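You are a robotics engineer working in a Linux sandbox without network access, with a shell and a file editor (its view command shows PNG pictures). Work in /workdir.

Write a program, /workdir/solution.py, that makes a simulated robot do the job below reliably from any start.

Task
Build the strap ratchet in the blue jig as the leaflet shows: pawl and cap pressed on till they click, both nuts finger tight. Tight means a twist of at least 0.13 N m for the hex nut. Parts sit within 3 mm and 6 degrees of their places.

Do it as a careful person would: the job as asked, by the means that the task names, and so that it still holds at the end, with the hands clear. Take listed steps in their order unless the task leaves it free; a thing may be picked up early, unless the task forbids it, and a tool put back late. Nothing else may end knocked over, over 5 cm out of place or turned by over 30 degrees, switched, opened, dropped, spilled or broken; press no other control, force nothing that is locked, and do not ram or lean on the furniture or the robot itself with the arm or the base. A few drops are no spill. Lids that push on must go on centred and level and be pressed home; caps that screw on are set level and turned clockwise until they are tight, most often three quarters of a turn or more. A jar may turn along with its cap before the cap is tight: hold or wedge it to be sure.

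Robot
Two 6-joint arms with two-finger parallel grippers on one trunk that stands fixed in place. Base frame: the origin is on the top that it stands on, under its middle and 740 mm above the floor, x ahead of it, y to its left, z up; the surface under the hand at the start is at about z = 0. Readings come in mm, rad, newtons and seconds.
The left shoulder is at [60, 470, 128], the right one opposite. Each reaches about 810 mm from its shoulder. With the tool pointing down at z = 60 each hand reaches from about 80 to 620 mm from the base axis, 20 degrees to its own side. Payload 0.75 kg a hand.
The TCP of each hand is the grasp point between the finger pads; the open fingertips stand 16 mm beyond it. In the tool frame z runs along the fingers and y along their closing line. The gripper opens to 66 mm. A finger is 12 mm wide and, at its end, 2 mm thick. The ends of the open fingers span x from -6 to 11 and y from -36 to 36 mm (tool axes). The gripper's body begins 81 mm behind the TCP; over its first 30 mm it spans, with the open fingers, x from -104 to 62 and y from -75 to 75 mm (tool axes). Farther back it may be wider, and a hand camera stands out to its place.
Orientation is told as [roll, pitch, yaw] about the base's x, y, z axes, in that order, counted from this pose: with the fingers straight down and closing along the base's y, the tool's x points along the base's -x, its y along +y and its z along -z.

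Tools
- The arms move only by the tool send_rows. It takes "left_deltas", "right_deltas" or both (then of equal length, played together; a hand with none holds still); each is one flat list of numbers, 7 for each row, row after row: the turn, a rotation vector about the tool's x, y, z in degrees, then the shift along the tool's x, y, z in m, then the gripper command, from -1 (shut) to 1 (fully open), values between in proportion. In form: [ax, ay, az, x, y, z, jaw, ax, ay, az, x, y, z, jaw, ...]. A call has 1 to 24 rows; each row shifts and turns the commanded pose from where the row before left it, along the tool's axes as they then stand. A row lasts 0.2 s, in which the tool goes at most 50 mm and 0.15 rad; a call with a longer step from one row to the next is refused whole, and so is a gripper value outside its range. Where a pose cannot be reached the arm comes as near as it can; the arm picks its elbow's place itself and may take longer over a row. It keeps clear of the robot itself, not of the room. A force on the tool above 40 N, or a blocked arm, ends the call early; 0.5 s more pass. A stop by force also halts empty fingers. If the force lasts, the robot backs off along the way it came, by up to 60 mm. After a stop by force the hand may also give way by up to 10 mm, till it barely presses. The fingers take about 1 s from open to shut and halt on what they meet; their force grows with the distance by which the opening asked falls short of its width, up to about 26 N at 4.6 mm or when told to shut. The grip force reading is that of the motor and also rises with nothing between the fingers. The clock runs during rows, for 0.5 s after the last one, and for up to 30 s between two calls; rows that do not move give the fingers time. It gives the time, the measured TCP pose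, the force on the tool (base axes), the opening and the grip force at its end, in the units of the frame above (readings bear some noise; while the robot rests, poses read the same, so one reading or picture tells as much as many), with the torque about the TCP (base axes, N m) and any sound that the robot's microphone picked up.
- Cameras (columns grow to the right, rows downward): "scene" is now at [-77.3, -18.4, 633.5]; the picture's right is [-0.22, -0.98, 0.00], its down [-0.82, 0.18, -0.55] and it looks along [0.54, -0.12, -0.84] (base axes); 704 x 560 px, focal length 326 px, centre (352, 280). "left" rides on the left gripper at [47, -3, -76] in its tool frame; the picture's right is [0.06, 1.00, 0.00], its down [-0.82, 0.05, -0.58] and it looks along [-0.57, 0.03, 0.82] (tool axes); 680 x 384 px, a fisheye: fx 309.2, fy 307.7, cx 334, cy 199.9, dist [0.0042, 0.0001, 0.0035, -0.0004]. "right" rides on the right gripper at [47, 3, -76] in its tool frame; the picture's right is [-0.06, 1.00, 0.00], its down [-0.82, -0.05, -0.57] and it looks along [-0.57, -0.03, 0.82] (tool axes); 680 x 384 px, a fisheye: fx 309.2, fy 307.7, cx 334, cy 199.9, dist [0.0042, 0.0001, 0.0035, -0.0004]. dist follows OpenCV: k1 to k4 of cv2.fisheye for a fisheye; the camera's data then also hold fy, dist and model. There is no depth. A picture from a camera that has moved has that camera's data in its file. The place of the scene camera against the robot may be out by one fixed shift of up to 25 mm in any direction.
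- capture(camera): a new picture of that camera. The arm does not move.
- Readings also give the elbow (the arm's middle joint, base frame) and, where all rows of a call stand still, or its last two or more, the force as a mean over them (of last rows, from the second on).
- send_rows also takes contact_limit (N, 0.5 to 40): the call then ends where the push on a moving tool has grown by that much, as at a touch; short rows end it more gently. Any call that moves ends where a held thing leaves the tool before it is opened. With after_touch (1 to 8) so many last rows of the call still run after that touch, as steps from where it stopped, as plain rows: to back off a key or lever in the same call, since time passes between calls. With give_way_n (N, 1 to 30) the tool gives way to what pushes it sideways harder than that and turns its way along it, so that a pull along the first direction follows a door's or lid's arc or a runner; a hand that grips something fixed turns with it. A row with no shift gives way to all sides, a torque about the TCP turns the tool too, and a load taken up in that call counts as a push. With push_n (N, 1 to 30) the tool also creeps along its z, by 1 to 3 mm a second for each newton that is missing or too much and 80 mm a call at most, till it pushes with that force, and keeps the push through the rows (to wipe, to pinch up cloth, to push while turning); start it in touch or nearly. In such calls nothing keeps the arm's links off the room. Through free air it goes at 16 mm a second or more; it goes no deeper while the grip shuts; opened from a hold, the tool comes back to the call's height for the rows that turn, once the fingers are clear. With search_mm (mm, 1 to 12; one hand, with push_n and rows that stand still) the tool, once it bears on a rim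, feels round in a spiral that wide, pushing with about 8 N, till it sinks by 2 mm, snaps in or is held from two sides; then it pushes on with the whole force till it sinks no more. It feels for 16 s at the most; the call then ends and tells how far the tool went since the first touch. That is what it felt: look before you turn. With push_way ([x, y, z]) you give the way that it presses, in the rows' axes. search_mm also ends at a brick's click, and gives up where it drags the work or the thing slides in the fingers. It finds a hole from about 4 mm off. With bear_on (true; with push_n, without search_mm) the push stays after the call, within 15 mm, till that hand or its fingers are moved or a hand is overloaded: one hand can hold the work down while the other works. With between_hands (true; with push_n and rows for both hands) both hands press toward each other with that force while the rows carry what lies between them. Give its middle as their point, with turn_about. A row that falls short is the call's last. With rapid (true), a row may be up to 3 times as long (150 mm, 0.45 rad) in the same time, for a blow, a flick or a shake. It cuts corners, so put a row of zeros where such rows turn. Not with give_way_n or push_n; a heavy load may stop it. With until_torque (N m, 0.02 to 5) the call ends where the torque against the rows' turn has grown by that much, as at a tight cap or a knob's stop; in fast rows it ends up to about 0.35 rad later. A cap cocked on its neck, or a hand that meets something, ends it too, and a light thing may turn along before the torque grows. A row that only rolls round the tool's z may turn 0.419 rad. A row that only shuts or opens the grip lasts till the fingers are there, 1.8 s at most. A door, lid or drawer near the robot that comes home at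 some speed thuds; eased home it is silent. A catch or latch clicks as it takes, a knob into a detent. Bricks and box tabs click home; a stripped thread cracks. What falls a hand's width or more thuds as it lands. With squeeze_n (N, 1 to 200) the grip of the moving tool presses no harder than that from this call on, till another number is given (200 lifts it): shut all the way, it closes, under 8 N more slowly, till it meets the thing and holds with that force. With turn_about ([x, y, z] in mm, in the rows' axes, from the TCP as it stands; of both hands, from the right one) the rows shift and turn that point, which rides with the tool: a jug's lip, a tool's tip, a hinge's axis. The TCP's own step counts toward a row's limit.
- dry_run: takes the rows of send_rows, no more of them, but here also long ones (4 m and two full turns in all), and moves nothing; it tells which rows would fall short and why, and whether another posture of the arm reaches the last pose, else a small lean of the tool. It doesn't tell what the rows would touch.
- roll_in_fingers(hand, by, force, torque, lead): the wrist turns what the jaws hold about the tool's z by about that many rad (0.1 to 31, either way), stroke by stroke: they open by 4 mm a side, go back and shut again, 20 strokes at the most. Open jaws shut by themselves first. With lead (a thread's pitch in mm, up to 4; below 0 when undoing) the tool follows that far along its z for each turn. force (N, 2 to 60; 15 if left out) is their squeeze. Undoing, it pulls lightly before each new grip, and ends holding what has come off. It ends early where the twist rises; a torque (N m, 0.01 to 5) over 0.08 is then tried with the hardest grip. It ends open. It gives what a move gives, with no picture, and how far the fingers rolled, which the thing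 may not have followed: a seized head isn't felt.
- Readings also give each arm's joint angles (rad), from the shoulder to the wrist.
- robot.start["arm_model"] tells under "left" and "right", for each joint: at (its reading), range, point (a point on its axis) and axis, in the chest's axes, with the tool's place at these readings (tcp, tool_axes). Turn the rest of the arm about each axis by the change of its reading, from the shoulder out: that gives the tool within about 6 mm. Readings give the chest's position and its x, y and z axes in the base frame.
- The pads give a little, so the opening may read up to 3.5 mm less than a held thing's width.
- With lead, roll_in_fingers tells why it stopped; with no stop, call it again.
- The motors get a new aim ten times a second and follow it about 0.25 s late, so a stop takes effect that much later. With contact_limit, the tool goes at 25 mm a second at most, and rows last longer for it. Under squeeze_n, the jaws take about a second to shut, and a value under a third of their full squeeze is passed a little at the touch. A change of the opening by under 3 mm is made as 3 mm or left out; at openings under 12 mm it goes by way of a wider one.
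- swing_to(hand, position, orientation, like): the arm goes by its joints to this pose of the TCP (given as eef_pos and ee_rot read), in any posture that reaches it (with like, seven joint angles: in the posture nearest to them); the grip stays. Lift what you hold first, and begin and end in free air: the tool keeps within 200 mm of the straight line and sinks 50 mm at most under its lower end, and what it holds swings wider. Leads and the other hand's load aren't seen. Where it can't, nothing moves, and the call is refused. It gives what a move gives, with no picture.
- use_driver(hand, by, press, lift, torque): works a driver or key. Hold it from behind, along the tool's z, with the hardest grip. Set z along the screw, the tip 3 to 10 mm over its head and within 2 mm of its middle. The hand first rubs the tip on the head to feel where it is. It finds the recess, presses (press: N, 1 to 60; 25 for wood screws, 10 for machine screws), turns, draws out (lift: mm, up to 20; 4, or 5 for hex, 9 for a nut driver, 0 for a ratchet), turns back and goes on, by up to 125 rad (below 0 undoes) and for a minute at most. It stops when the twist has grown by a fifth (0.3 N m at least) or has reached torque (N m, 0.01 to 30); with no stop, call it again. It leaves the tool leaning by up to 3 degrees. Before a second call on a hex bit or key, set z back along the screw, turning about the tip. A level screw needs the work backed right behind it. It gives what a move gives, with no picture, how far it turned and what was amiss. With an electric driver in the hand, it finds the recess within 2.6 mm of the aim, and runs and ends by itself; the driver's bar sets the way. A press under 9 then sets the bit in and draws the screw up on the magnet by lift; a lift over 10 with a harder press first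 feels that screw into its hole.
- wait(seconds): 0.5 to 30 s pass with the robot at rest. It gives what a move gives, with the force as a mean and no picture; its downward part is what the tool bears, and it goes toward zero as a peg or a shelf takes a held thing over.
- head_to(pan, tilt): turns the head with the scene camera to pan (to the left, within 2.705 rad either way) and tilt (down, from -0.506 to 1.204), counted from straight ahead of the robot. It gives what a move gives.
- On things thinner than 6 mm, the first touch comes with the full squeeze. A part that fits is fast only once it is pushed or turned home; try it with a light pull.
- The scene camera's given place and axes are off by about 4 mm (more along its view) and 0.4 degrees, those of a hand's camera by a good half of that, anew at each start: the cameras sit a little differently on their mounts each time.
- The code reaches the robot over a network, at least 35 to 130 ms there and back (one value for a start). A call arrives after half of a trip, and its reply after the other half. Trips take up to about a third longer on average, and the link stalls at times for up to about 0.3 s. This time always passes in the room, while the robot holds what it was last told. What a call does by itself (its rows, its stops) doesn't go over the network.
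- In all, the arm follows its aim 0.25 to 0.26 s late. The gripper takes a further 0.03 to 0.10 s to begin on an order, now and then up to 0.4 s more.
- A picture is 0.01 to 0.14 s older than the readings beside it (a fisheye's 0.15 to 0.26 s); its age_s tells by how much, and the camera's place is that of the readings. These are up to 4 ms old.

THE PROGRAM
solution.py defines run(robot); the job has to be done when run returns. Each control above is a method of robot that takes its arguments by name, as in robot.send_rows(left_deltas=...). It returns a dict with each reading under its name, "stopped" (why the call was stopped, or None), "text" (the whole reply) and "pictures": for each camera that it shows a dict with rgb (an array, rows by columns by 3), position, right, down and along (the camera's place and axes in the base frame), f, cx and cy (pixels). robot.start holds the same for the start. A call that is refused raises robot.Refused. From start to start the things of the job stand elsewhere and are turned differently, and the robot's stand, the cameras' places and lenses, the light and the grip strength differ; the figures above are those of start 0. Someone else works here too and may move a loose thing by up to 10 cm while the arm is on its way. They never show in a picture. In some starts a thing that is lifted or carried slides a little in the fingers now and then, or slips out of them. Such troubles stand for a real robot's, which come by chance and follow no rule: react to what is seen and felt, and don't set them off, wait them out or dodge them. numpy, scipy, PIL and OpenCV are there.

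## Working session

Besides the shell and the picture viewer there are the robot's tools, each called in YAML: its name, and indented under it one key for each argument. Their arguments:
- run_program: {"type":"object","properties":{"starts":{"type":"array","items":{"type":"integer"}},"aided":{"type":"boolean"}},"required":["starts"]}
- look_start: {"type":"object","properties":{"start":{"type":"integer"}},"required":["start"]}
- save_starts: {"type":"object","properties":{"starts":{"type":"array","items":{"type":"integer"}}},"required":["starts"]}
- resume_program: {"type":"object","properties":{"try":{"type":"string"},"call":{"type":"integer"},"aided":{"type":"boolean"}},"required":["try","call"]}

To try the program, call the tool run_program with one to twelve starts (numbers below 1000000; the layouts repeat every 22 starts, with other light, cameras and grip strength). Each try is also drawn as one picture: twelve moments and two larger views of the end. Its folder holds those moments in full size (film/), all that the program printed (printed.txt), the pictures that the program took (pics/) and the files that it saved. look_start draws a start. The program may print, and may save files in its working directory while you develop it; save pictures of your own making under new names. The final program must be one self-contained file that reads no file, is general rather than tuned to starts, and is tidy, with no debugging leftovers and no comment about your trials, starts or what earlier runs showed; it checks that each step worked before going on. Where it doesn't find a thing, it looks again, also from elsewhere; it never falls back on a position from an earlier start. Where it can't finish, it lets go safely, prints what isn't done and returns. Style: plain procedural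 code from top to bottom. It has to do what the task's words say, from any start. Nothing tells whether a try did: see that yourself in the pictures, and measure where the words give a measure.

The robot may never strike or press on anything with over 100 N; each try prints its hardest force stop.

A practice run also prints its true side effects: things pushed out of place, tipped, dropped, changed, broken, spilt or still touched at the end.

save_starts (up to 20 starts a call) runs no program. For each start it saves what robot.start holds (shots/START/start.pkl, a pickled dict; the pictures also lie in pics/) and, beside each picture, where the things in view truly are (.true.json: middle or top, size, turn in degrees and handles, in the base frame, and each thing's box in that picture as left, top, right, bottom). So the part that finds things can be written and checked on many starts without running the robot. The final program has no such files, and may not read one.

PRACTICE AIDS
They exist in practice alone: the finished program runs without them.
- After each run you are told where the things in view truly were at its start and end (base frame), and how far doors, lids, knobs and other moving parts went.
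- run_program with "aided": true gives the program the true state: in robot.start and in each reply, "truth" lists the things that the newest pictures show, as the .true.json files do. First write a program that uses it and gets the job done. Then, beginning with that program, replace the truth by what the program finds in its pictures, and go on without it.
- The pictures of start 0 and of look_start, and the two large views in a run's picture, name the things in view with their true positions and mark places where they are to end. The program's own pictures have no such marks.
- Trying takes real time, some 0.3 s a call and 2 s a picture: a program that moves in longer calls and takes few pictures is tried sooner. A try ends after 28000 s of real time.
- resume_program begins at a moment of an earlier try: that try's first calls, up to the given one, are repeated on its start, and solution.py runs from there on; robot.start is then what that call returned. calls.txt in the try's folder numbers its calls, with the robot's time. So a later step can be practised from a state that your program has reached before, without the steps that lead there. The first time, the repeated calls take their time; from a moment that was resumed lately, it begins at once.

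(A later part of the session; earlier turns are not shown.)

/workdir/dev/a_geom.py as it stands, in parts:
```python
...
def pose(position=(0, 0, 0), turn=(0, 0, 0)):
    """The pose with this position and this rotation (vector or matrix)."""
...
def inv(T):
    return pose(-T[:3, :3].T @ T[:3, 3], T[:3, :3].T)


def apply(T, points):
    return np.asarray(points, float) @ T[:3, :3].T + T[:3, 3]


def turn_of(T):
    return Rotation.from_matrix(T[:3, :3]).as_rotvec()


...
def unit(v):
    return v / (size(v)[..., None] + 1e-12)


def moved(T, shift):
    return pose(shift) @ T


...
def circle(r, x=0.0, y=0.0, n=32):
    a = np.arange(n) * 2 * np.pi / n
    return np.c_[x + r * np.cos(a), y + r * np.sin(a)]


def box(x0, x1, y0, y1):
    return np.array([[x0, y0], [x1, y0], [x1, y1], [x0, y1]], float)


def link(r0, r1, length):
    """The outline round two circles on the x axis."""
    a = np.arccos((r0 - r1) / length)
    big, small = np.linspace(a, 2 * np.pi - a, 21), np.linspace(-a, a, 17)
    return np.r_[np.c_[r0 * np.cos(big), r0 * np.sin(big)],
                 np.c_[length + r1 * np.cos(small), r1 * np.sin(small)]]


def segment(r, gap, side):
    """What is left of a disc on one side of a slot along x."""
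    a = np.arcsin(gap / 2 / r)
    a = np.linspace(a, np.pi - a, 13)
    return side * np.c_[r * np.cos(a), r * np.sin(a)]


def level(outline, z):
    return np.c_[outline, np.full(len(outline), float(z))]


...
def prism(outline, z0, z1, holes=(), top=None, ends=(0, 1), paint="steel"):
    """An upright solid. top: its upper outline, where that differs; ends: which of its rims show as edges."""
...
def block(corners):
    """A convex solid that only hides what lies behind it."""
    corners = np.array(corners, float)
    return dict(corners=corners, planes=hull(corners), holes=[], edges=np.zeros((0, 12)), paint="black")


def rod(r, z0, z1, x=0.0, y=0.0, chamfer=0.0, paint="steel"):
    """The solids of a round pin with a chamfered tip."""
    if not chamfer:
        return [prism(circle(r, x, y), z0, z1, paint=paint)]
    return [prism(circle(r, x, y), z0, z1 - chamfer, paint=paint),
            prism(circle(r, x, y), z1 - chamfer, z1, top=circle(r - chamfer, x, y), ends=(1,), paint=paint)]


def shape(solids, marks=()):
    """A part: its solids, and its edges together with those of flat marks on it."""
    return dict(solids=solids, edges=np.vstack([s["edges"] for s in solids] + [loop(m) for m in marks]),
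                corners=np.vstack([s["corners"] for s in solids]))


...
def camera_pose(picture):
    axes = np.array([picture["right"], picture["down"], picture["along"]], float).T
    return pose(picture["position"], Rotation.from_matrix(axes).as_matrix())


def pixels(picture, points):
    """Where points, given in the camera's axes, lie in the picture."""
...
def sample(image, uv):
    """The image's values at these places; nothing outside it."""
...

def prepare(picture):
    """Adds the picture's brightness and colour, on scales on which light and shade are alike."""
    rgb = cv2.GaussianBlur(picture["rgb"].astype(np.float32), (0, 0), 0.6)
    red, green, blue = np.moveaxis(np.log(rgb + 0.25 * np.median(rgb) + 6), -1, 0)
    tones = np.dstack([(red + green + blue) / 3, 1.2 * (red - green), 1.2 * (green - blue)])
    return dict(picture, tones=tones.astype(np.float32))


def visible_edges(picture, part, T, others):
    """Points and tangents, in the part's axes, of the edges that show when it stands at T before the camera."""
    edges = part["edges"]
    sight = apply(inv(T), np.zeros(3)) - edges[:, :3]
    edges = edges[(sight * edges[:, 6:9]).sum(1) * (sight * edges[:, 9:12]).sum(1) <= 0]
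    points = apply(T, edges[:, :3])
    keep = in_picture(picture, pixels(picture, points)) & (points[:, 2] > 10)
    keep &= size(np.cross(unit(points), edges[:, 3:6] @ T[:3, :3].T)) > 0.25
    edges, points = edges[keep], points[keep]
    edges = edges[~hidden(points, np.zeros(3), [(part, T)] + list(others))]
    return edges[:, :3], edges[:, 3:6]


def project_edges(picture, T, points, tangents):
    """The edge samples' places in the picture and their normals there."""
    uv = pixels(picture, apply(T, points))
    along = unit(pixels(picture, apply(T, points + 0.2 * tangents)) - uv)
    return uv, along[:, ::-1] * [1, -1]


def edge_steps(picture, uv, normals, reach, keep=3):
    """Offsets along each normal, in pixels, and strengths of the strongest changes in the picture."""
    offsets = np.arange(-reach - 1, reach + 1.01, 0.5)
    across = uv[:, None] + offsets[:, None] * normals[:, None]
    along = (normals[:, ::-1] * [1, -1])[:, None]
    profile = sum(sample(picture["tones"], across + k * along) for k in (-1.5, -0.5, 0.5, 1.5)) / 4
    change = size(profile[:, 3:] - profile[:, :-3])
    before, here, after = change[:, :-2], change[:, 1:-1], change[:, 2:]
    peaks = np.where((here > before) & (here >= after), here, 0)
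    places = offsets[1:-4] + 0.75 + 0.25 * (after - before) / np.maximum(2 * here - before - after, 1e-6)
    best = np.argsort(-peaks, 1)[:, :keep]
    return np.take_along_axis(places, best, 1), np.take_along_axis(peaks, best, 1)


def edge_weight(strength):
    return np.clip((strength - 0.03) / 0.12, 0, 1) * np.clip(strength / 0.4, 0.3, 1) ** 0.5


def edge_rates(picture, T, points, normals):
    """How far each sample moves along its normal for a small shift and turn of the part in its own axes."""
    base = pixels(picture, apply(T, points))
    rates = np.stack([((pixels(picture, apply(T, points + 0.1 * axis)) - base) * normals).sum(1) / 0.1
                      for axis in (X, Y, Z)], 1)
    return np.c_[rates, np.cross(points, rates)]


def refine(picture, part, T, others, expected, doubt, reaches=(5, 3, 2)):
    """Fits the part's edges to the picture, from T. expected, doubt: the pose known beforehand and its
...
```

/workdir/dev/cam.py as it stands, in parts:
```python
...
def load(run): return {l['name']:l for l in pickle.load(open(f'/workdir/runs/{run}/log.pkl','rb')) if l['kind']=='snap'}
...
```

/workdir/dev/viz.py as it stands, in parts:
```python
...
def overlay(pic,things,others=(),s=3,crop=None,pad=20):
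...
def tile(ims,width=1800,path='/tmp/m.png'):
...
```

```bash
cd /workdir/dev; python3 - <<'E'
from a_geom import *
import cam
from scipy.optimize import least_squares
B=cam.load('006_start0'); l=B['part']; p=l['pic']; r=l['r']
T=pose(r['right_eef_pos'],Rotation.from_euler('xyz',r['right_ee_rot']).as_matrix()@np.diag([-1.,1,-1])); C=inv(T)@camera_pose(p)
pts=dict(A=[(238,143),(433,132),(299,138),(369,133)],B=[(243,167),(428,156),(301,160),(368,158)],
 apex=[(221,187),(451,175),(288,186),(381,179)],hole=[(85,334),(596,318),(189,353),(478,347)],
 notch=[(138,263),(537,245),(233,266),(433,258)],kn=[(68,293),(609,276),(174,308),(489,299)],sq=[(41,318),(642,300),(139,343),(528,334)],
 knout=[(10,255),(675,232),(71,262),(603,246)],knin=[(62,260),(614,243),(167,270),(492,260)],
 kntop=[(47,209),(633,180),(108,204),(560,182)])
W=[(-1,66),(1,66),(-1,23),(1,23)]
def res(v):
    Ci=inv(C@pose([0,0,0],[0,0,0])); o=[]
    Cc=pose([0,v[0],0])@C
    for i,(k,uv) in enumerate(pts.items()):
        x,y,z=v[1+3*i:4+3*i]
        for (s,w),q in zip(W,uv): o+=list(pixels(p,apply(inv(Cc),[x,s*(w/2+y),z]))-q)
    return np.array(o)
o=least_squares(res,np.r_[0,np.tile([0,0,-10.],len(pts))],loss='soft_l1'); print(o.x[0],C[:3,3])
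for i,k in enumerate(pts): print(k,o.x[1+3*i:4+3*i].round(1),o.fun[8*i:8*i+8].round(1))
Cc=pose([0,o.x[0],0])@C
# lines
def ray(q):
    s=least_squares(lambda a:pixels(p,np.array([a[0],a[1],1.]))-q,[0,0]).x; return Cc[:3,:3]@unit(np.r_[s,1])
for name,L in dict(E1=[[(240,175),(190,380)],[(430,162),(495,365)],[(299,172),(256,382)],[(370,168),(421,380)]],E3=[[(230,146),(100,205)],[(440,134),(585,183)],[(290,141),(162,201)],[(378,136),(505,184)]]).items():
    N=[];D=[]
    for (s,w),(a,b) in zip(W,L):
        n=unit(np.cross(ray(a),ray(b))); d=n@Cc[:3,3]; N.append(n*[1,s,1]); D.append(d-n[1]*s*w/2)
    N=np.array(N);D=np.array(D)
    for z in (16,0,-20,-50):
        s=np.linalg.lstsq(N[:,:2],D-N[:,2]*z,rcond=None); print(name,z,s[0].round(1),s[1].round(2))
E
```

```text
-0.09916213201658869 [ 45.63841693   2.68306908 -76.38236734]
A [ 5.3  0.2 18.5] [-0.8 -0.2 -1.9  0.1 -0.8 -0.4 -0.3  0.7]
B [-4.   0.1 18.8] [ 0.  -1.3  0.3 -0.1  0.7  1.5  0.4 -0. ]
apex [-1.4  2.2  0.4] [-0.2  0.7 -0.1  0.9  0.4 -2.5  0.3 -0.3]
hole [  9.2   7.8 -59.5] [-0.3 -0.1 -0.3 -0.8  0.9  1.1  0.7 -0.1]
notch [  7.7   5.8 -40.9] [-0.4  0.2 -0.2  1.1  0.6 -0.4  0.4 -0.6]
kn [ 16.3   7.8 -56.6] [ 0.2  1.1  0.1 -2.3  0.   0.6 -0.  -0.3]
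sq [ 16.3  10.9 -62.4] [-0.6  1.2 -0.8 -1.4 -0.1  0.5 -0.  -0.3]
knout [ 20.2  27.1 -54.2] [-1.   3.9 -1.7 -2.4 -0.2  4.6 -0.2 -1.4]
knin [ 20.6   7.8 -54.1] [-0.6  3.5 -0.7 -2.6 -0.   1.3 -0.  -0.9]
kntop [ 21.   28.5 -39.2] [-1.7 -0.2 -2.  -0.5  0.2  0.7  0.2 -0. ]
E1 16 [-4.7  0.1] [0.16]
E1 0 [-12.2   2.7] [0.61]
E1 -20 [-21.6   5.8] [1.6]
E1 -50 [-35.7  10.6] [3.95]
E3 16 [5.2 3.4] [0.07]
E3 0 [ 8.  11.7] [0.08]
E3 -20 [11.6 22. ] [0.14]
E3 -50 [16.8 37.5] [0.3]
```

```bash
cd /workdir/dev; cat > params.py <<'E'
from a_geom import *
def rectmark(x0,x1,y0,y1,z): return level(box(x0,x1,y0,y1),z)
def jig(p):
    z=p['z']; h=p['h']
    S=[prism(box(p['x0'],p['x1'],-p['w'],p['w']),0,z,paint='blue'),
       prism(circle(p['ro']),z,h,holes=[circle(p['ri'])],paint='blue'),
       prism(box(p['fa'],p['fb'],-p['fw'],p['fw']),z,p['fh'],paint='blue'),
       prism(box(p['ha'],p['hb'],-p['hw'],p['hw']),z,p['hh'],paint='blue')]
    for s in(-1,1):
        S+=rod(p['pr'],p['fh'],p['fh']+p['ph'],p['fx'],s*p['fy'],chamfer=p['pc'])+rod(p['pr'],p['hh'],p['hh']+p['ph'],p['hx'],s*p['hy'],chamfer=p['pc'])
        for x in(p['sx0'],p['sx1']): S+=[prism(circle(p['sr'],x,s*p['sy']),z,z+p['sh'],ends=(1,))]
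    return shape(S,[rectmark(p['l0'],p['l1'],p['ly0'],p['ly1'],z+p['lz']),rectmark(p['l2'],p['l3'],p['ly0'],p['ly1'],z+p['lz'])])
JIG=dict(z=12,h=22,x0=-132,x1=140,w=38,ro=21.5,ri=15.5,fa=-116,fb=-84,fw=25,fh=30,ha=98,hb=130,hw=25,hh=22,pr=3,ph=8,pc=1.5,fx=-100,fy=20,hx=115,hy=19,sx0=-124,sx1=132,sy=30,sr=5,sh=1,l0=-78,l1=-28,l2=32,l3=82,ly0=-37,ly1=-25,lz=0.3)
def lha(p):
    return shape([prism(link(20,p['r1'],130-p['r1']),0,4,holes=[circle(p['rh'])]),prism(box(p['b0'],p['b1'],-p['bw'],p['bw']),4,p['bh'])]+rod(p['rs'],4,93,p['L'],0,p['c']))
LHA=dict(r1=15,rh=12,b0=28,b1=62,bw=9,bh=8,rs=6,L=115,c=1.5)
def uha(p): return shape([prism(link(p['r0'],p['r1'],150-p['r0']-p['r1']),0,4,holes=[circle(p['rh']),circle(p['rs'],p['L'])])])
UHA=dict(r0=20,r1=15,rh=12,rs=7,L=115)
def lfp(p): return shape([prism(link(21,p['r1'],115-p['r1']),0,4,holes=[circle(p['rh'])]),prism(box(p['b0'],p['b1'],-p['bw'],p['bw']),4,p['bh'])]+rod(p['rs'],4,76,p['L'],0,p['c']))
LFP=dict(r1=15,rh=12,b0=18,b1=22,bw=17,bh=58,rs=6,L=100,c=1.5)
def ufp(p): return shape([prism(link(p['r0'],p['r1'],136-p['r0']-p['r1']),0,4,holes=[circle(p['rh']),circle(p['rs'],p['L'])])]+rod(p['pr'],4,14,p['px'],p['py'],p['c']))
UFP=dict(r0=21,r1=15,rh=12,rs=7,L=100,pr=2.7,px=55,py=-3,c=1)
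def wheel(p):
    a=np.arange(14)*2*np.pi/14+p['ph']/24
    o=np.stack([np.c_[p['rt']*np.cos(a),p['rt']*np.sin(a)],np.c_[p['rr']*np.cos(a+p['da']/24),p['rr']*np.sin(a+p['da']/24)]],1).reshape(-1,2)
    return shape([prism(o,0,4,holes=[segment(p['rh'],p['bar'],s) for s in(1,-1)])])
WHEEL=dict(rt=24.5,rr=21.5,ph=0,da=0.5,rh=11.7,bar=3)
def spool(p):
    S=[prism(circle(p['rf']),0,p['hf'])]
    for s in(1,-1):
        S+=[prism(segment(p['r'],p['gap'],s),p['hf'],98-p['c']),prism(segment(p['r'],p['gap'],s),98-p['c'],98,top=segment(p['rt'],p['gt'],s),ends=(1,))]
    return shape(S)
SPOOL=dict(rf=15,hf=3,r=11,gap=6,c=2,rt=9.7,gt=8)
def nut(p): return shape([prism(circle(p['r'],n=6),0,12,holes=[circle(p['rh'])])])
NUT=dict(r=10.97,rh=6.5)
E
cat > fitshape.py <<'E'
from params import *
import cam,viz
def tool(r,h): return pose(r[h+'_eef_pos'],Rotation.from_euler('xyz',r[h+'_ee_rot']).as_matrix()@np.diag([-1.,1,-1]))
def fingers(l):
    h=l['c']; C=inv(inv(tool(l['r'],h))@camera_pose(l['pic'])); w=l['r'][h+'_width']; out=[]
    for s in(1,-1):
        m=np.array([1,s,1]); o=np.array([0,w/2,0])
        a=np.array([(7,-1,20),(-6,-1,20),(7,4,20),(-6,4,20),(-40,6,-55),(-40,32,-55),(16.5,5,-40),(16.5,33,-40)])
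        b=np.array([(x,y,z) for x,z in((-30,-45),(20,-36),(28,-44),(28,-55),(15,-75),(-40,-75)) for y in(6,30)])
        out.append((shape([block((a+o)*m),block((b+o)*m)]),C))
    return out
def vis_idx(pic,part,T,others):
    p,t=visible_edges(pic,part,T,others); E=part['edges']
    D={tuple(e[:6].round(6)):i for i,e in enumerate(E)}
    return np.array([D[tuple(np.r_[a,b].round(6))] for a,b in zip(p,t)],int)
WIDE=np.diag([20**2]*3+[0.15**2]*3)
def coarse(pic,part,T,others,rng=30,turns=(-0.06,-0.03,0,0.03,0.06),scales=(0.94,0.97,1,1.03,1.06)):
    g=cv2.GaussianBlur(pic['tones'],(0,0),1.3); gx=cv2.Sobel(g,cv2.CV_32F,1,0)/8; gy=cv2.Sobel(g,cv2.CV_32F,0,1)/8
    p,t=visible_edges(pic,part,T,others); k=max(1,len(p)//150); p,t=p[::k],t[::k]; c=p.mean(0); best=(-1,)
    sh=np.stack(np.meshgrid(np.arange(-rng,rng+1,2.),np.arange(-rng,rng+1,2.)),-1).reshape(-1,1,2)
    G=np.dstack([(gx*gx).sum(2),(gx*gy).sum(2),(gy*gy).sum(2)])
    for a in turns:
        for s in scales:
            U=T@pose(c)@pose(turn=(0,0,a))@pose(-c); U=moved(U,apply(U,c)*(s-1))
            uv,n=project_edges(pic,U,p,t); v=sample(G,uv+sh); e=np.sqrt(np.maximum(v[...,0]*n[:,0]**2+2*v[...,1]*n[:,0]*n[:,1]+v[...,2]*n[:,1]**2,0))
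            sc=(e/(e+0.03)).mean(1); i=sc.argmax()
            if sc[i]>best[0]: best=(sc[i],U,sh[i,0],uv)
    _,U,d,uv=best
    from scipy.optimize import least_squares
    v=least_squares(lambda v:np.r_[(pixels(pic,apply(pose(v[:3],v[3:])@U,p))-uv-d).ravel(),v[:3]*0.1,v[3:]*10],np.zeros(6)).x
    return pose(v[:3],v[3:])@U
def fit(build,p,views,fixed=(),iters=(4,3,2,2,1.5,1.5),sig=1.5):
    keys=[k for k in p if k not in fixed]; p0=dict(p); p=dict(p)
    for reach in iters:
        part=build(p); D=[]
        for k in keys:
            for e in(1e-3,-1e-3):
                E=build({**p,k:p[k]+e})['edges']
                if E.shape==part['edges'].shape and np.abs(E-part['edges'])[:,:3].max()<0.05: break
            D.append((E[:,:3]-part['edges'][:,:3])/e)
        D=np.array(D); H=np.eye(len(keys))/sig**2; g=np.array([(p0[k]-p[k])/sig**2 for k in keys])
        for v in views:
            pic=v['pic']; v['T'],_,v['found']=refine(pic,part,v['T'],v['others'],v['T'],WIDE,(reach,))
            i=vis_idx(pic,part,v['T'],v['others']); P,t=part['edges'][i,:3],part['edges'][i,3:6]
            uv,n=project_edges(pic,v['T'],P,t); pl,st=edge_steps(pic,uv,n,reach); J=edge_rates(pic,v['T'],P,n)
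            o=edge_weight(st)*np.exp(-0.5*(pl/(0.5*reach))**2); o=o*o/(o.sum(1,keepdims=True)+.05); w=o.sum(1); m=(o*pl).sum(1)/(w+1e-9)
            K=np.einsum('kij,ij->ik',D[:,i],J[:,:3]); A=J.T@(w[:,None]*J)+np.linalg.inv(WIDE); Bm=J.T@(w[:,None]*K)
            H+=K.T@(w[:,None]*K)-Bm.T@np.linalg.solve(A,Bm); g+=K.T@(w*m)-Bm.T@np.linalg.solve(A,J.T@(w*m))
        d=np.linalg.solve(H,g)
        for k,x in zip(keys,d): p[k]+=x
    sd=np.sqrt(np.diag(np.linalg.inv(H)))
    print(' '.join(f'{k}={p[k]:.2f}({s:.2f})' for k,s in zip(keys,sd))); print('found',[round(float(v['found']),2) for v in views])
    return p
def mkviews(part,L,W,**k):
    out=[]
    for l in L:
        pic=prepare(l['pic']); o=fingers(l); T=inv(camera_pose(pic))@W
        T=coarse(pic,part,T,o,**k); T,_,f=refine(pic,part,T,o,T,WIDE,(6,4,3)); out.append(dict(pic=pic,others=o,T=T,name=l['name'],l=l))
    return out
A=cam.load('005_start0');B=cam.load('006_start0')
E
cat > f1.py <<'E'
from fitshape import *
import time
W=pose([245,-90,0],(0,0,-np.pi/2))
t=time.time()
V=mkviews(jig(JIG),[A[f'jig{i}'] for i in range(7)]+[A['jigH'],B['part']],W,rng=40); print(time.time()-t)
p=fit(jig,JIG,V,fixed=('w',))
for v in V: U=camera_pose(v['pic'])@v['T']; print(v['name'],U[:3,3].round(1),np.degrees(turn_of(U@inv(W))).round(1))
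viz.tile([viz.overlay(v['pic'],[(jig(p),v['T'])],v['others'],s=2) for v in (V[0],V[2],V[4],V[5],V[7])],2000)
E
python3 f1.py
```

```text
2.0410068035125732
z=9.68(0.48) h=20.31(0.50) x0=-128.92(0.16) x1=142.44(0.23) ro=20.32(0.05) ri=15.01(0.04) fa=-112.29(0.19) fb=-81.05(0.11) fw=24.00(0.07) fh=29.36(0.49) ha=96.25(0.14) hb=128.87(0.26) hw=23.83(0.06) hh=21.10(0.49) pr=2.77(0.03) ph=6.42(0.10) pc=1.45(0.06) fx=-96.92(0.14) fy=18.75(0.06) hx=115.17(0.17) hy=18.85(0.06) sx0=-120.21(0.21) sx1=134.79(0.26) sy=29.83(0.06) sr=4.71(0.04) sh=1.07(0.22) l0=-74.50(0.16) l1=-25.74(0.14) l2=33.32(0.14) l3=81.82(0.22) ly0=-36.68(0.04) ly1=-24.67(0.04) lz=0.22(0.17)
found [0.76, 0.74, 0.83, 0.86, 0.86, 0.58, 0.45, 0.55, 0.75]
jig0 [241.  -92.3  11.4] [ 2.4  4.  -2.5]
jig1 [245.3 -91.7  14.3] [ 2.6  2.9 -2.4]
jig2 [241.5 -95.7   9.4] [ 2.   3.8 -2.3]
jig3 [243.  -96.2  10.8] [ 1.7  3.1 -2.8]
jig4 [241.8 -97.6   6.8] [ 1.4  3.2 -2.6]
jig5 [244.3 -94.3   4.3] [ 0.3  2.6 -3.5]
jig6 [245.2 -93.9   1. ] [-2.6  1.1 -3.2]
jigH [248.3 -92.7   5. ] [-0.8  3.  -3. ]
part [231.3 -92.8  12.6] [ 1.9  4.9 -1.1]
```

View /tmp/m.png

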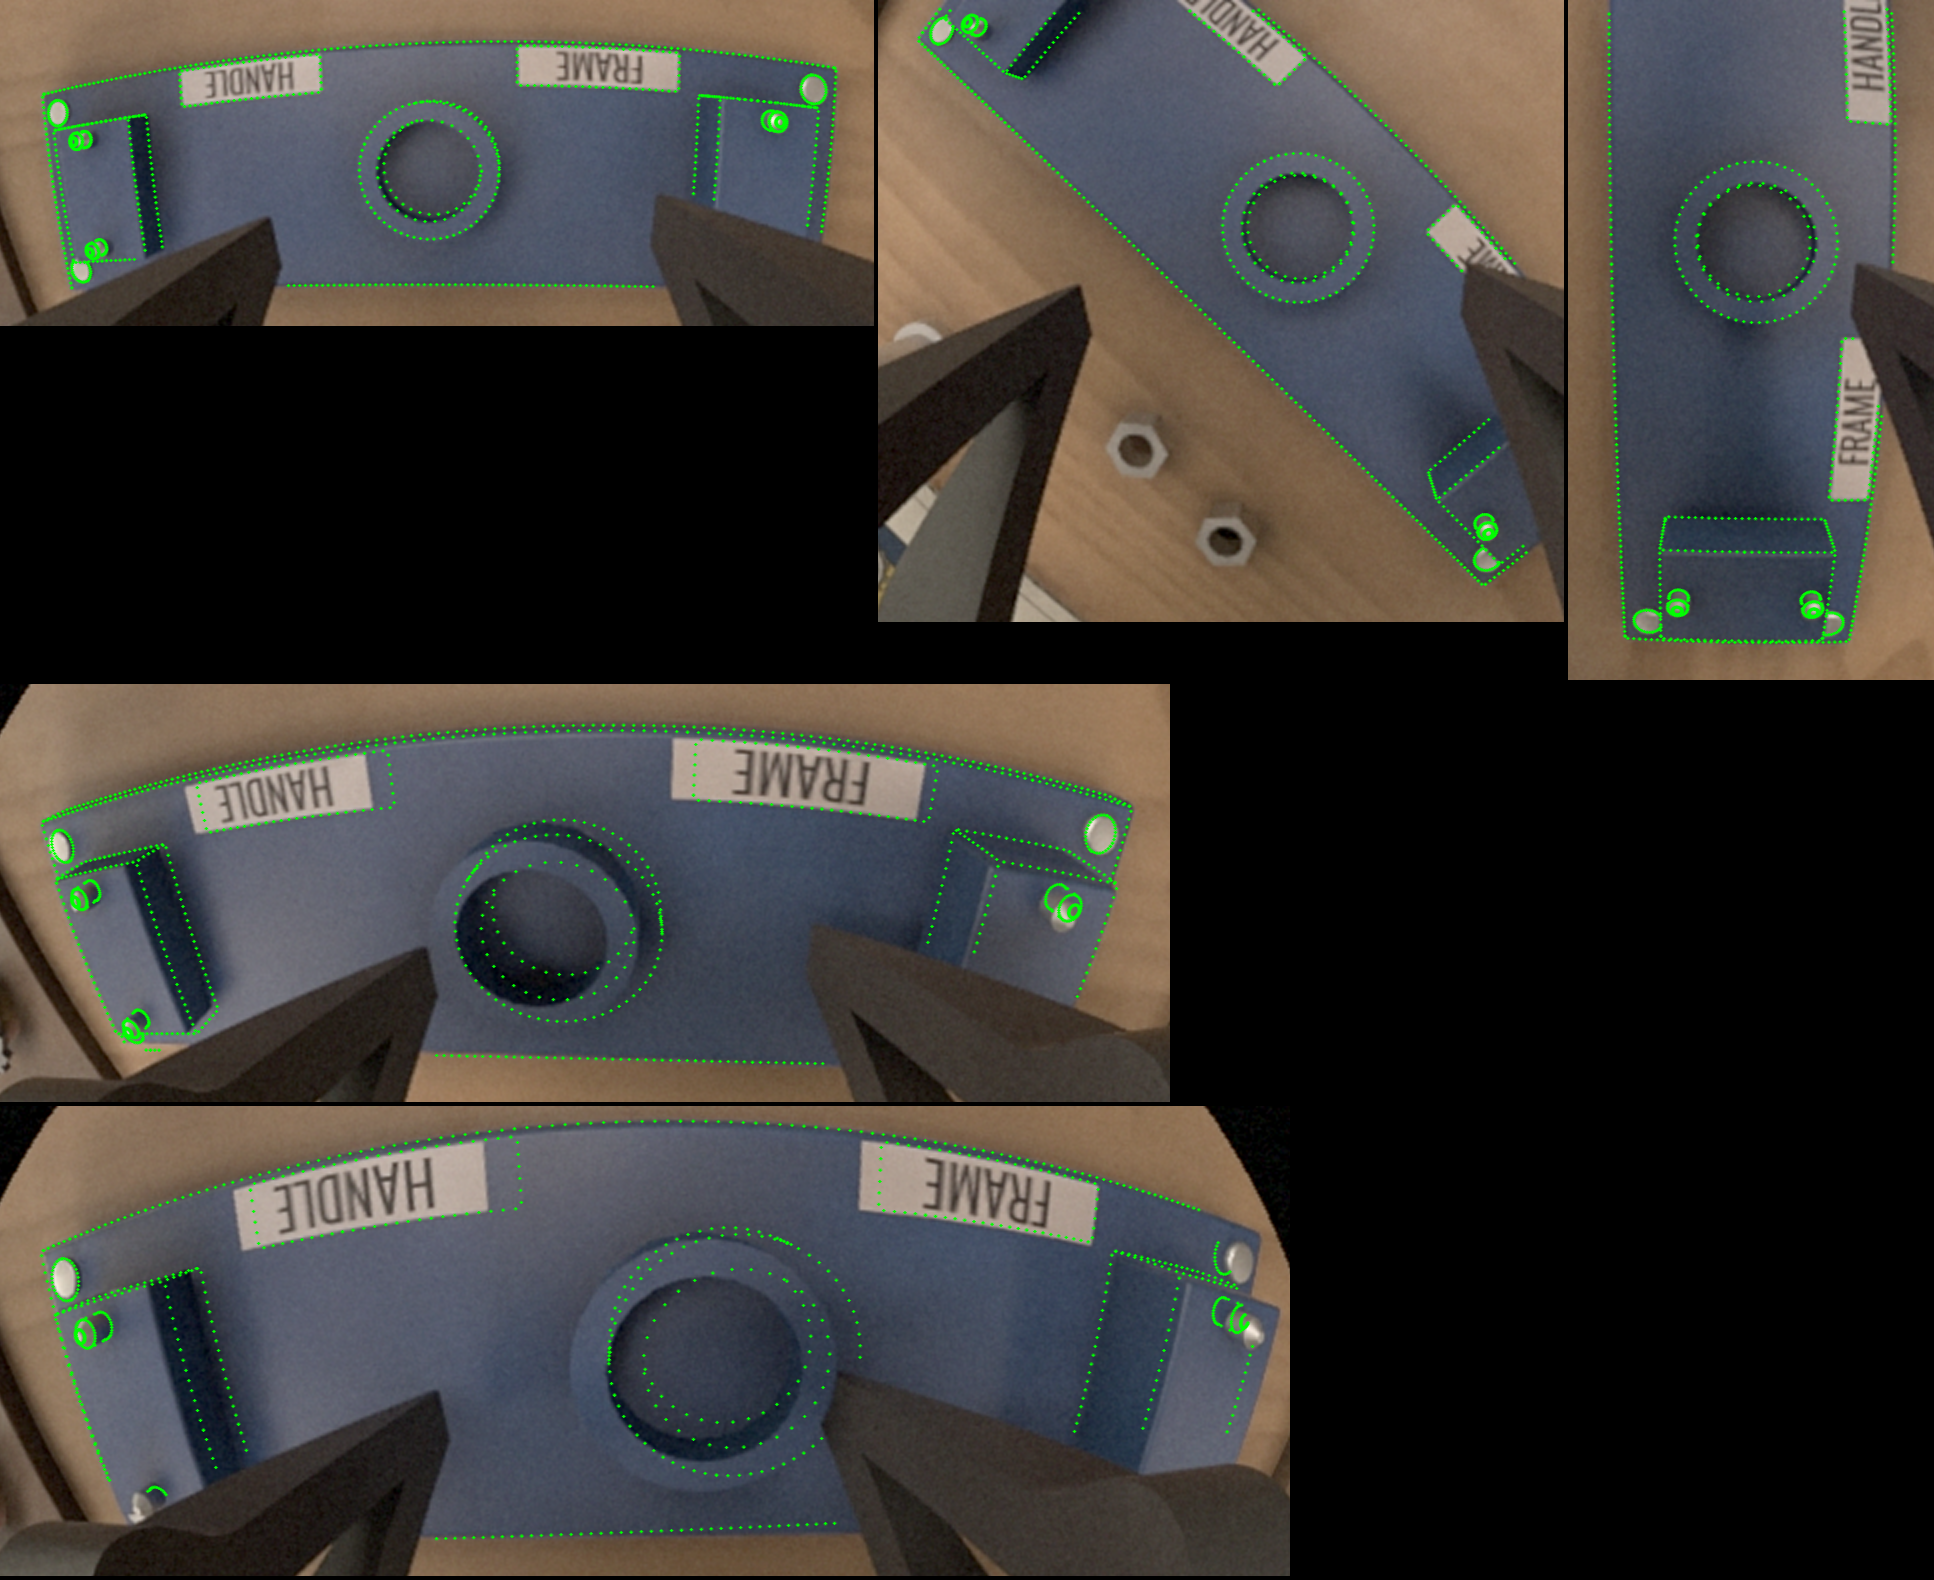

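```bash
cd /workdir/dev; cat > f1.py <<'E'
from fitshape import *
J=dict(JIG); J.update(z=10,h=20.5,x0=-128.9,x1=142.4,ro=20.3,ri=15,fa=-112.3,fb=-81,fw=24,fh=29.4,ha=96.2,hb=128.9,hw=24,hh=21,pr=2.8,ph=6.4,fx=-97,fy=18.8,hx=115.2,hy=18.8,sx0=-120.2,sx1=134.8,sy=29.8,sr=4.7,l0=-74.5,l1=-25.7,l2=33.3,l3=81.8,ly0=-36.7,ly1=-24.7)
W=pose([244,-93,11],np.radians([2.2,3.5,-2.5]))@pose(turn=(0,0,-np.pi/2))
V=mkviews(jig(J),[A[f'jig{i}'] for i in range(7)]+[A['jigH'],B['part']],W,rng=30)
p=fit(jig,J,V,fixed=('w',))
for v in V: U=camera_pose(v['pic'])@v['T']; print(v['name'],U[:3,3].round(1),np.degrees(turn_of(U@pose(turn=(0,0,np.pi/2)))).round(1))
ims=[]
def at(c,off,yaw,z): 
    return pose([c[0],c[1],z],(0,0,np.radians(yaw)))@pose([off,0,0])
for name,b,P,W,L in [('uha',uha,UHA,at((92,213),-55,-99,21),['uha0','uha1','uha2','ufp0','ufp2','ufp1']),('ufp',ufp,UFP,at((165,196),-47,81,21),['ufp0','ufp1','ufp2','uha0','uha2','lfp0','lfp1']),
   ('lfp',lfp,LFP,at((239,185),-47,81,21),['lfp0','lfp1','lfp2','ufp0','lha0','lha1']),('lha',lha,LHA,at((314,179),-55,-99,21),['lha0','lha1','lha2','lfp0','lfp1','lfp2'])]:
    V=mkviews(b(P),[A[k] for k in L],W,rng=30); print(name)
    p=fit(b,P,V,sig=3,iters=(6,5,4,3,2,2,1.5,1.5))
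    for v in V: U=camera_pose(v['pic'])@v['T']; print('  ',v['name'],(U[:3,3]-W[:3,3]).round(1),np.degrees(turn_of(U@inv(W))).round(1),end='')
    print()
    ims+=[viz.overlay(v['pic'],[(b(p),v['T'])],v['others'],s=2,pad=6) for v in V[:4]]
viz.tile(ims,1700)
E
python3 f1.py
```

```text
z=5.01(0.39) h=18.44(0.40) x0=-128.27(0.16) x1=142.76(0.23) ro=20.09(0.04) ri=14.69(0.04) fa=-110.91(0.18) fb=-80.13(0.11) fw=23.64(0.06) fh=26.34(0.40) ha=95.61(0.13) hb=127.63(0.43) hw=23.42(0.06) hh=17.65(0.40) pr=2.71(0.03) ph=6.11(0.11) pc=1.46(0.05) fx=-95.69(0.14) fy=18.44(0.05) hx=111.57(0.16) hy=18.56(0.05) sx0=-119.28(0.20) sx1=134.62(0.25) sy=29.69(0.05) sr=4.61(0.04) sh=1.75(0.21) l0=-73.97(0.13) l1=-25.63(0.08) l2=33.28(0.13) l3=81.57(0.19) ly0=-36.58(0.03) ly1=-24.53(0.03) lz=0.97(0.15)
found [0.87, 0.84, 0.89, 0.86, 0.84, 0.52, 0.54, 0.54, 0.83]
jig0 [241.3 -92.3  16.6] [ 2.6  3.7 -2.5]
jig1 [245.6 -91.7  19.3] [ 2.8  2.9 -2.5]
jig2 [241.7 -95.7  14.3] [ 2.2  3.6 -2.3]
jig3 [243.2 -97.1  15.6] [ 2.1  3.1 -2.9]
jig4 [242.1 -97.7  11.6] [ 1.8  3.2 -2.7]
jig5 [243.9 -98.    8.1] [ 3.2  4.  -3.1]
jig6 [244.8 -97.4   8.1] [ 3.   4.5 -3.1]
jigH [248.2 -97.1   9.5] [ 2.2  4.7 -3.3]
part [231.4 -92.7  18.1] [ 2.3  4.  -1. ]
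uha
r0=19.78(0.14) r1=15.05(0.08) rh=10.88(0.09) rs=5.92(0.08) L=114.55(0.18)
found [0.89, 0.97, 0.99, 0.94, 0.97, 0.97]
   uha0 [-3.2 -9.5  0.1] [ 0.1 -1.5  3.3]   uha1 [ -1.7 -13.7  -1.5] [-3.7 -9.5  2.9]   uha2 [  0.6 -13.4   3.4] [ 0.4 -2.9  2.7]   ufp0 [ -2.1 -10.3  -6. ] [2.3 5.7 3. ]   ufp2 [  1.3 -14.1  -9.4] [-1.4  8.4  2.7]   ufp1 [  0.7 -13.    1.1] [-0.9  3.5  2.7]
ufp
r0=21.18(0.05) r1=14.96(0.07) rh=11.02(0.06) rs=6.17(0.05) L=99.66(0.10) pr=2.46(0.05) px=55.21(0.19) py=-3.64(0.09) c=0.08(0.08)
found [0.94, 0.95, 0.96, 0.83, 0.98, 0.97, 0.94]
   ufp0 [ 4.4 -7.  -4.8] [ 2.2 -2.2  3.3]   ufp1 [  6.4 -10.1   2.5] [-1.7 -5.2  2.9]   ufp2 [  7.7 -10.6   1.2] [-0.5 -1.2  2.7]   uha0 [ 4.5 -5.5 -1.7] [ 1.1 -4.6  4.1]   uha2 [  6.5 -10.7   4.3] [-3.3 -5.8  2.7]   lfp0 [ 6.1 -8.8 -9.2] [2.8 0.8 2.9]   lfp1 [  8.6 -10.3   1.3] [-1.3  1.5  3. ]
lfp
r1=15.35(0.07) rh=10.91(0.08) b0=19.22(0.19) b1=23.06(0.16) bw=16.89(0.07) bh=58.28(0.34) rs=5.84(0.04) L=99.44(0.13) c=0.43(0.07)
found [0.81, 0.75, 0.85, 0.71, 0.79, 0.86]
   lfp0 [ 6.4 -4.6 -1.4] [-2.4 -1.6  2.9]   lfp1 [11.1 -8.  -4.9] [-0.6 -2.1  3.1]   lfp2 [ 9.7 -9.6  0.4] [-1.1 -3.1  2.5]   ufp0 [ 4.5 -3.4 -0.6] [-0.1 -2.9  3.2]   lha0 [ 7.2 -7.9 -8.1] [ 0.5 -2.3  3.4]   lha1 [ 9.2 -8.6 -2.2] [-0.8 -3.   2.9]
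lha
r1=15.52(0.08) rh=11.11(0.05) b0=25.78(0.12) b1=61.68(0.16) bw=9.15(0.06) bh=5.56(0.24) rs=5.38(0.04) L=114.28(0.18) c=0.27(0.08)
found [1.0, 0.96, 0.97, 0.83, 0.82, 0.97]
   lha0 [ 0.8 -3.3 -1.9] [ 1.4 -1.9  3.4]   lha1 [ 4.2 -4.7 -0.4] [-0.8 -2.9  2.8]   lha2 [ 6.  -6.7 -1.4] [-1.1 -3.2  2.6]   lfp0 [ 0.6 -0.6  0.6] [ 0.5 -3.   3.3]   lfp1 [ 3.2 -3.4  2.8] [-1.4 -2.8  3. ]   lfp2 [ 5.5 -6.3  1.2] [-2.1 -4.1  2.5]
```

View /tmp/m.png

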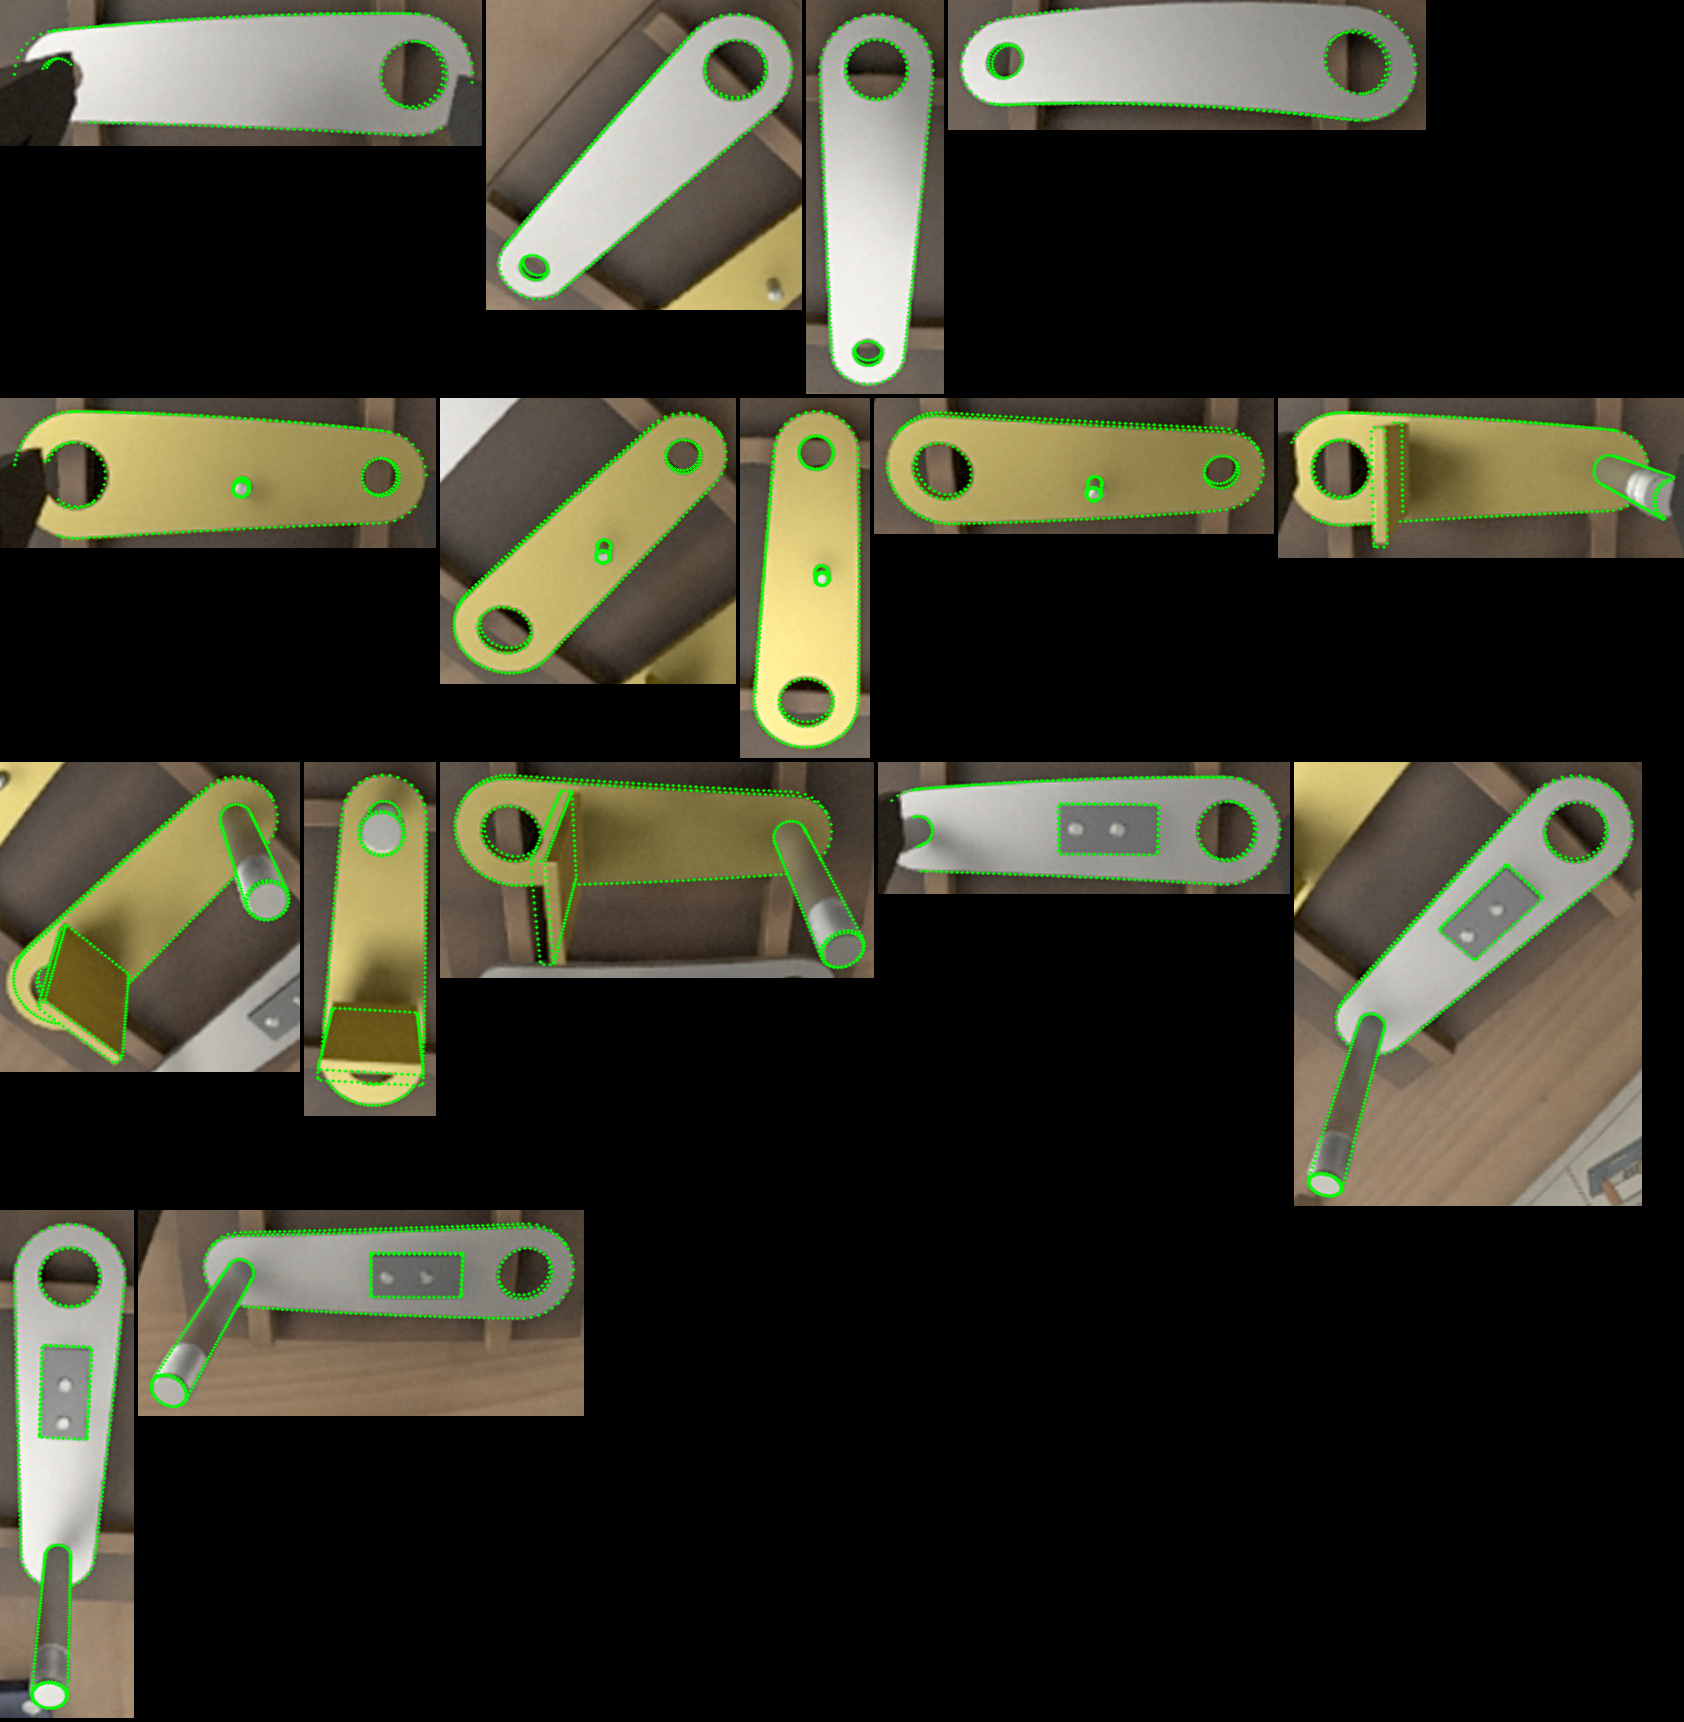

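```bash
cd /workdir/dev; python3 - <<'E'
s=open('a_geom.py').read()
a=s.index('def prepare'); b=s.index('def visible_edges')
s=s[:a]+'''def prepare(picture):
    """Adds the picture's brightness and colour as three planes, scaled by its overall brightness."""
    rgb = cv2.GaussianBlur(picture["rgb"].astype(np.float32), (0, 0), 0.5)
    red, green, blue = np.moveaxis(rgb / (np.median(rgb) + 10), -1, 0)
    tones = np.dstack([(red + green + blue) / 3, 1.2 * (red - green), 1.2 * (green - blue)])
    return dict(picture, tones=tones.astype(np.float32))


'''+s[b:]
s=s.replace("""    peaks = np.where((here > before) & (here >= after), here, 0)
""","""    light = (profile[:, 4:-1, 0] + profile[:, 1:-4, 0]) / 2 + 0.3
    peaks = np.where((here > before) & (here >= after), here / light, 0)
""")
open('a_geom.py','w').write(s)
E
cat > f1.py <<'E'
from fitshape import *
J=dict(JIG); J.update(z=10,h=23,x0=-128.3,x1=142.8,ro=20.1,ri=14.8,fa=-111,fb=-80.1,fw=23.6,fh=31,ha=95.6,hb=127,hw=23.6,hh=22.6,pr=2.7,ph=6.2,fx=-95.7,fy=18.5,hx=111.5,hy=18.5,sx0=-119.3,sx1=134.6,sy=29.7,sr=4.6,l0=-74,l1=-25.6,l2=33.3,l3=81.6,ly0=-36.6,ly1=-24.5)
W=pose([244,-95,8],np.radians([2.5,3.7,-2.8]))@pose(turn=(0,0,-np.pi/2))
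V=mkviews(jig(J),[A[f'jig{i}'] for i in range(7)]+[A['jigH'],B['part']],W,rng=30)
p=fit(jig,J,V,fixed=('w','z'))
viz.tile([viz.overlay(v['pic'],[(jig(p),v['T'])],v['others'],s=2,pad=5) for v in (V[5],V[7])],1400)
E
python3 f1.py
```

```text
h=23.38(0.12) x0=-128.63(0.14) x1=142.76(0.20) ro=20.03(0.03) ri=14.75(0.03) fa=-110.71(0.15) fb=-80.04(0.10) fw=23.68(0.06) fh=31.70(0.14) ha=95.31(0.10) hb=125.05(0.20) hw=23.69(0.05) hh=23.70(0.10) pr=2.75(0.02) ph=6.76(0.07) pc=1.82(0.04) fx=-95.73(0.11) fy=18.35(0.04) hx=110.36(0.13) hy=18.38(0.04) sx0=-119.40(0.17) sx1=134.33(0.22) sy=29.69(0.05) sr=4.41(0.03) sh=1.89(0.17) l0=-73.72(0.12) l1=-25.73(0.08) l2=33.36(0.09) l3=81.27(0.15) ly0=-36.40(0.03) ly1=-24.73(0.03) lz=0.92(0.13)
found [0.88, 0.87, 0.9, 0.87, 0.85, 0.8, 0.87, 0.93, 0.85]
```

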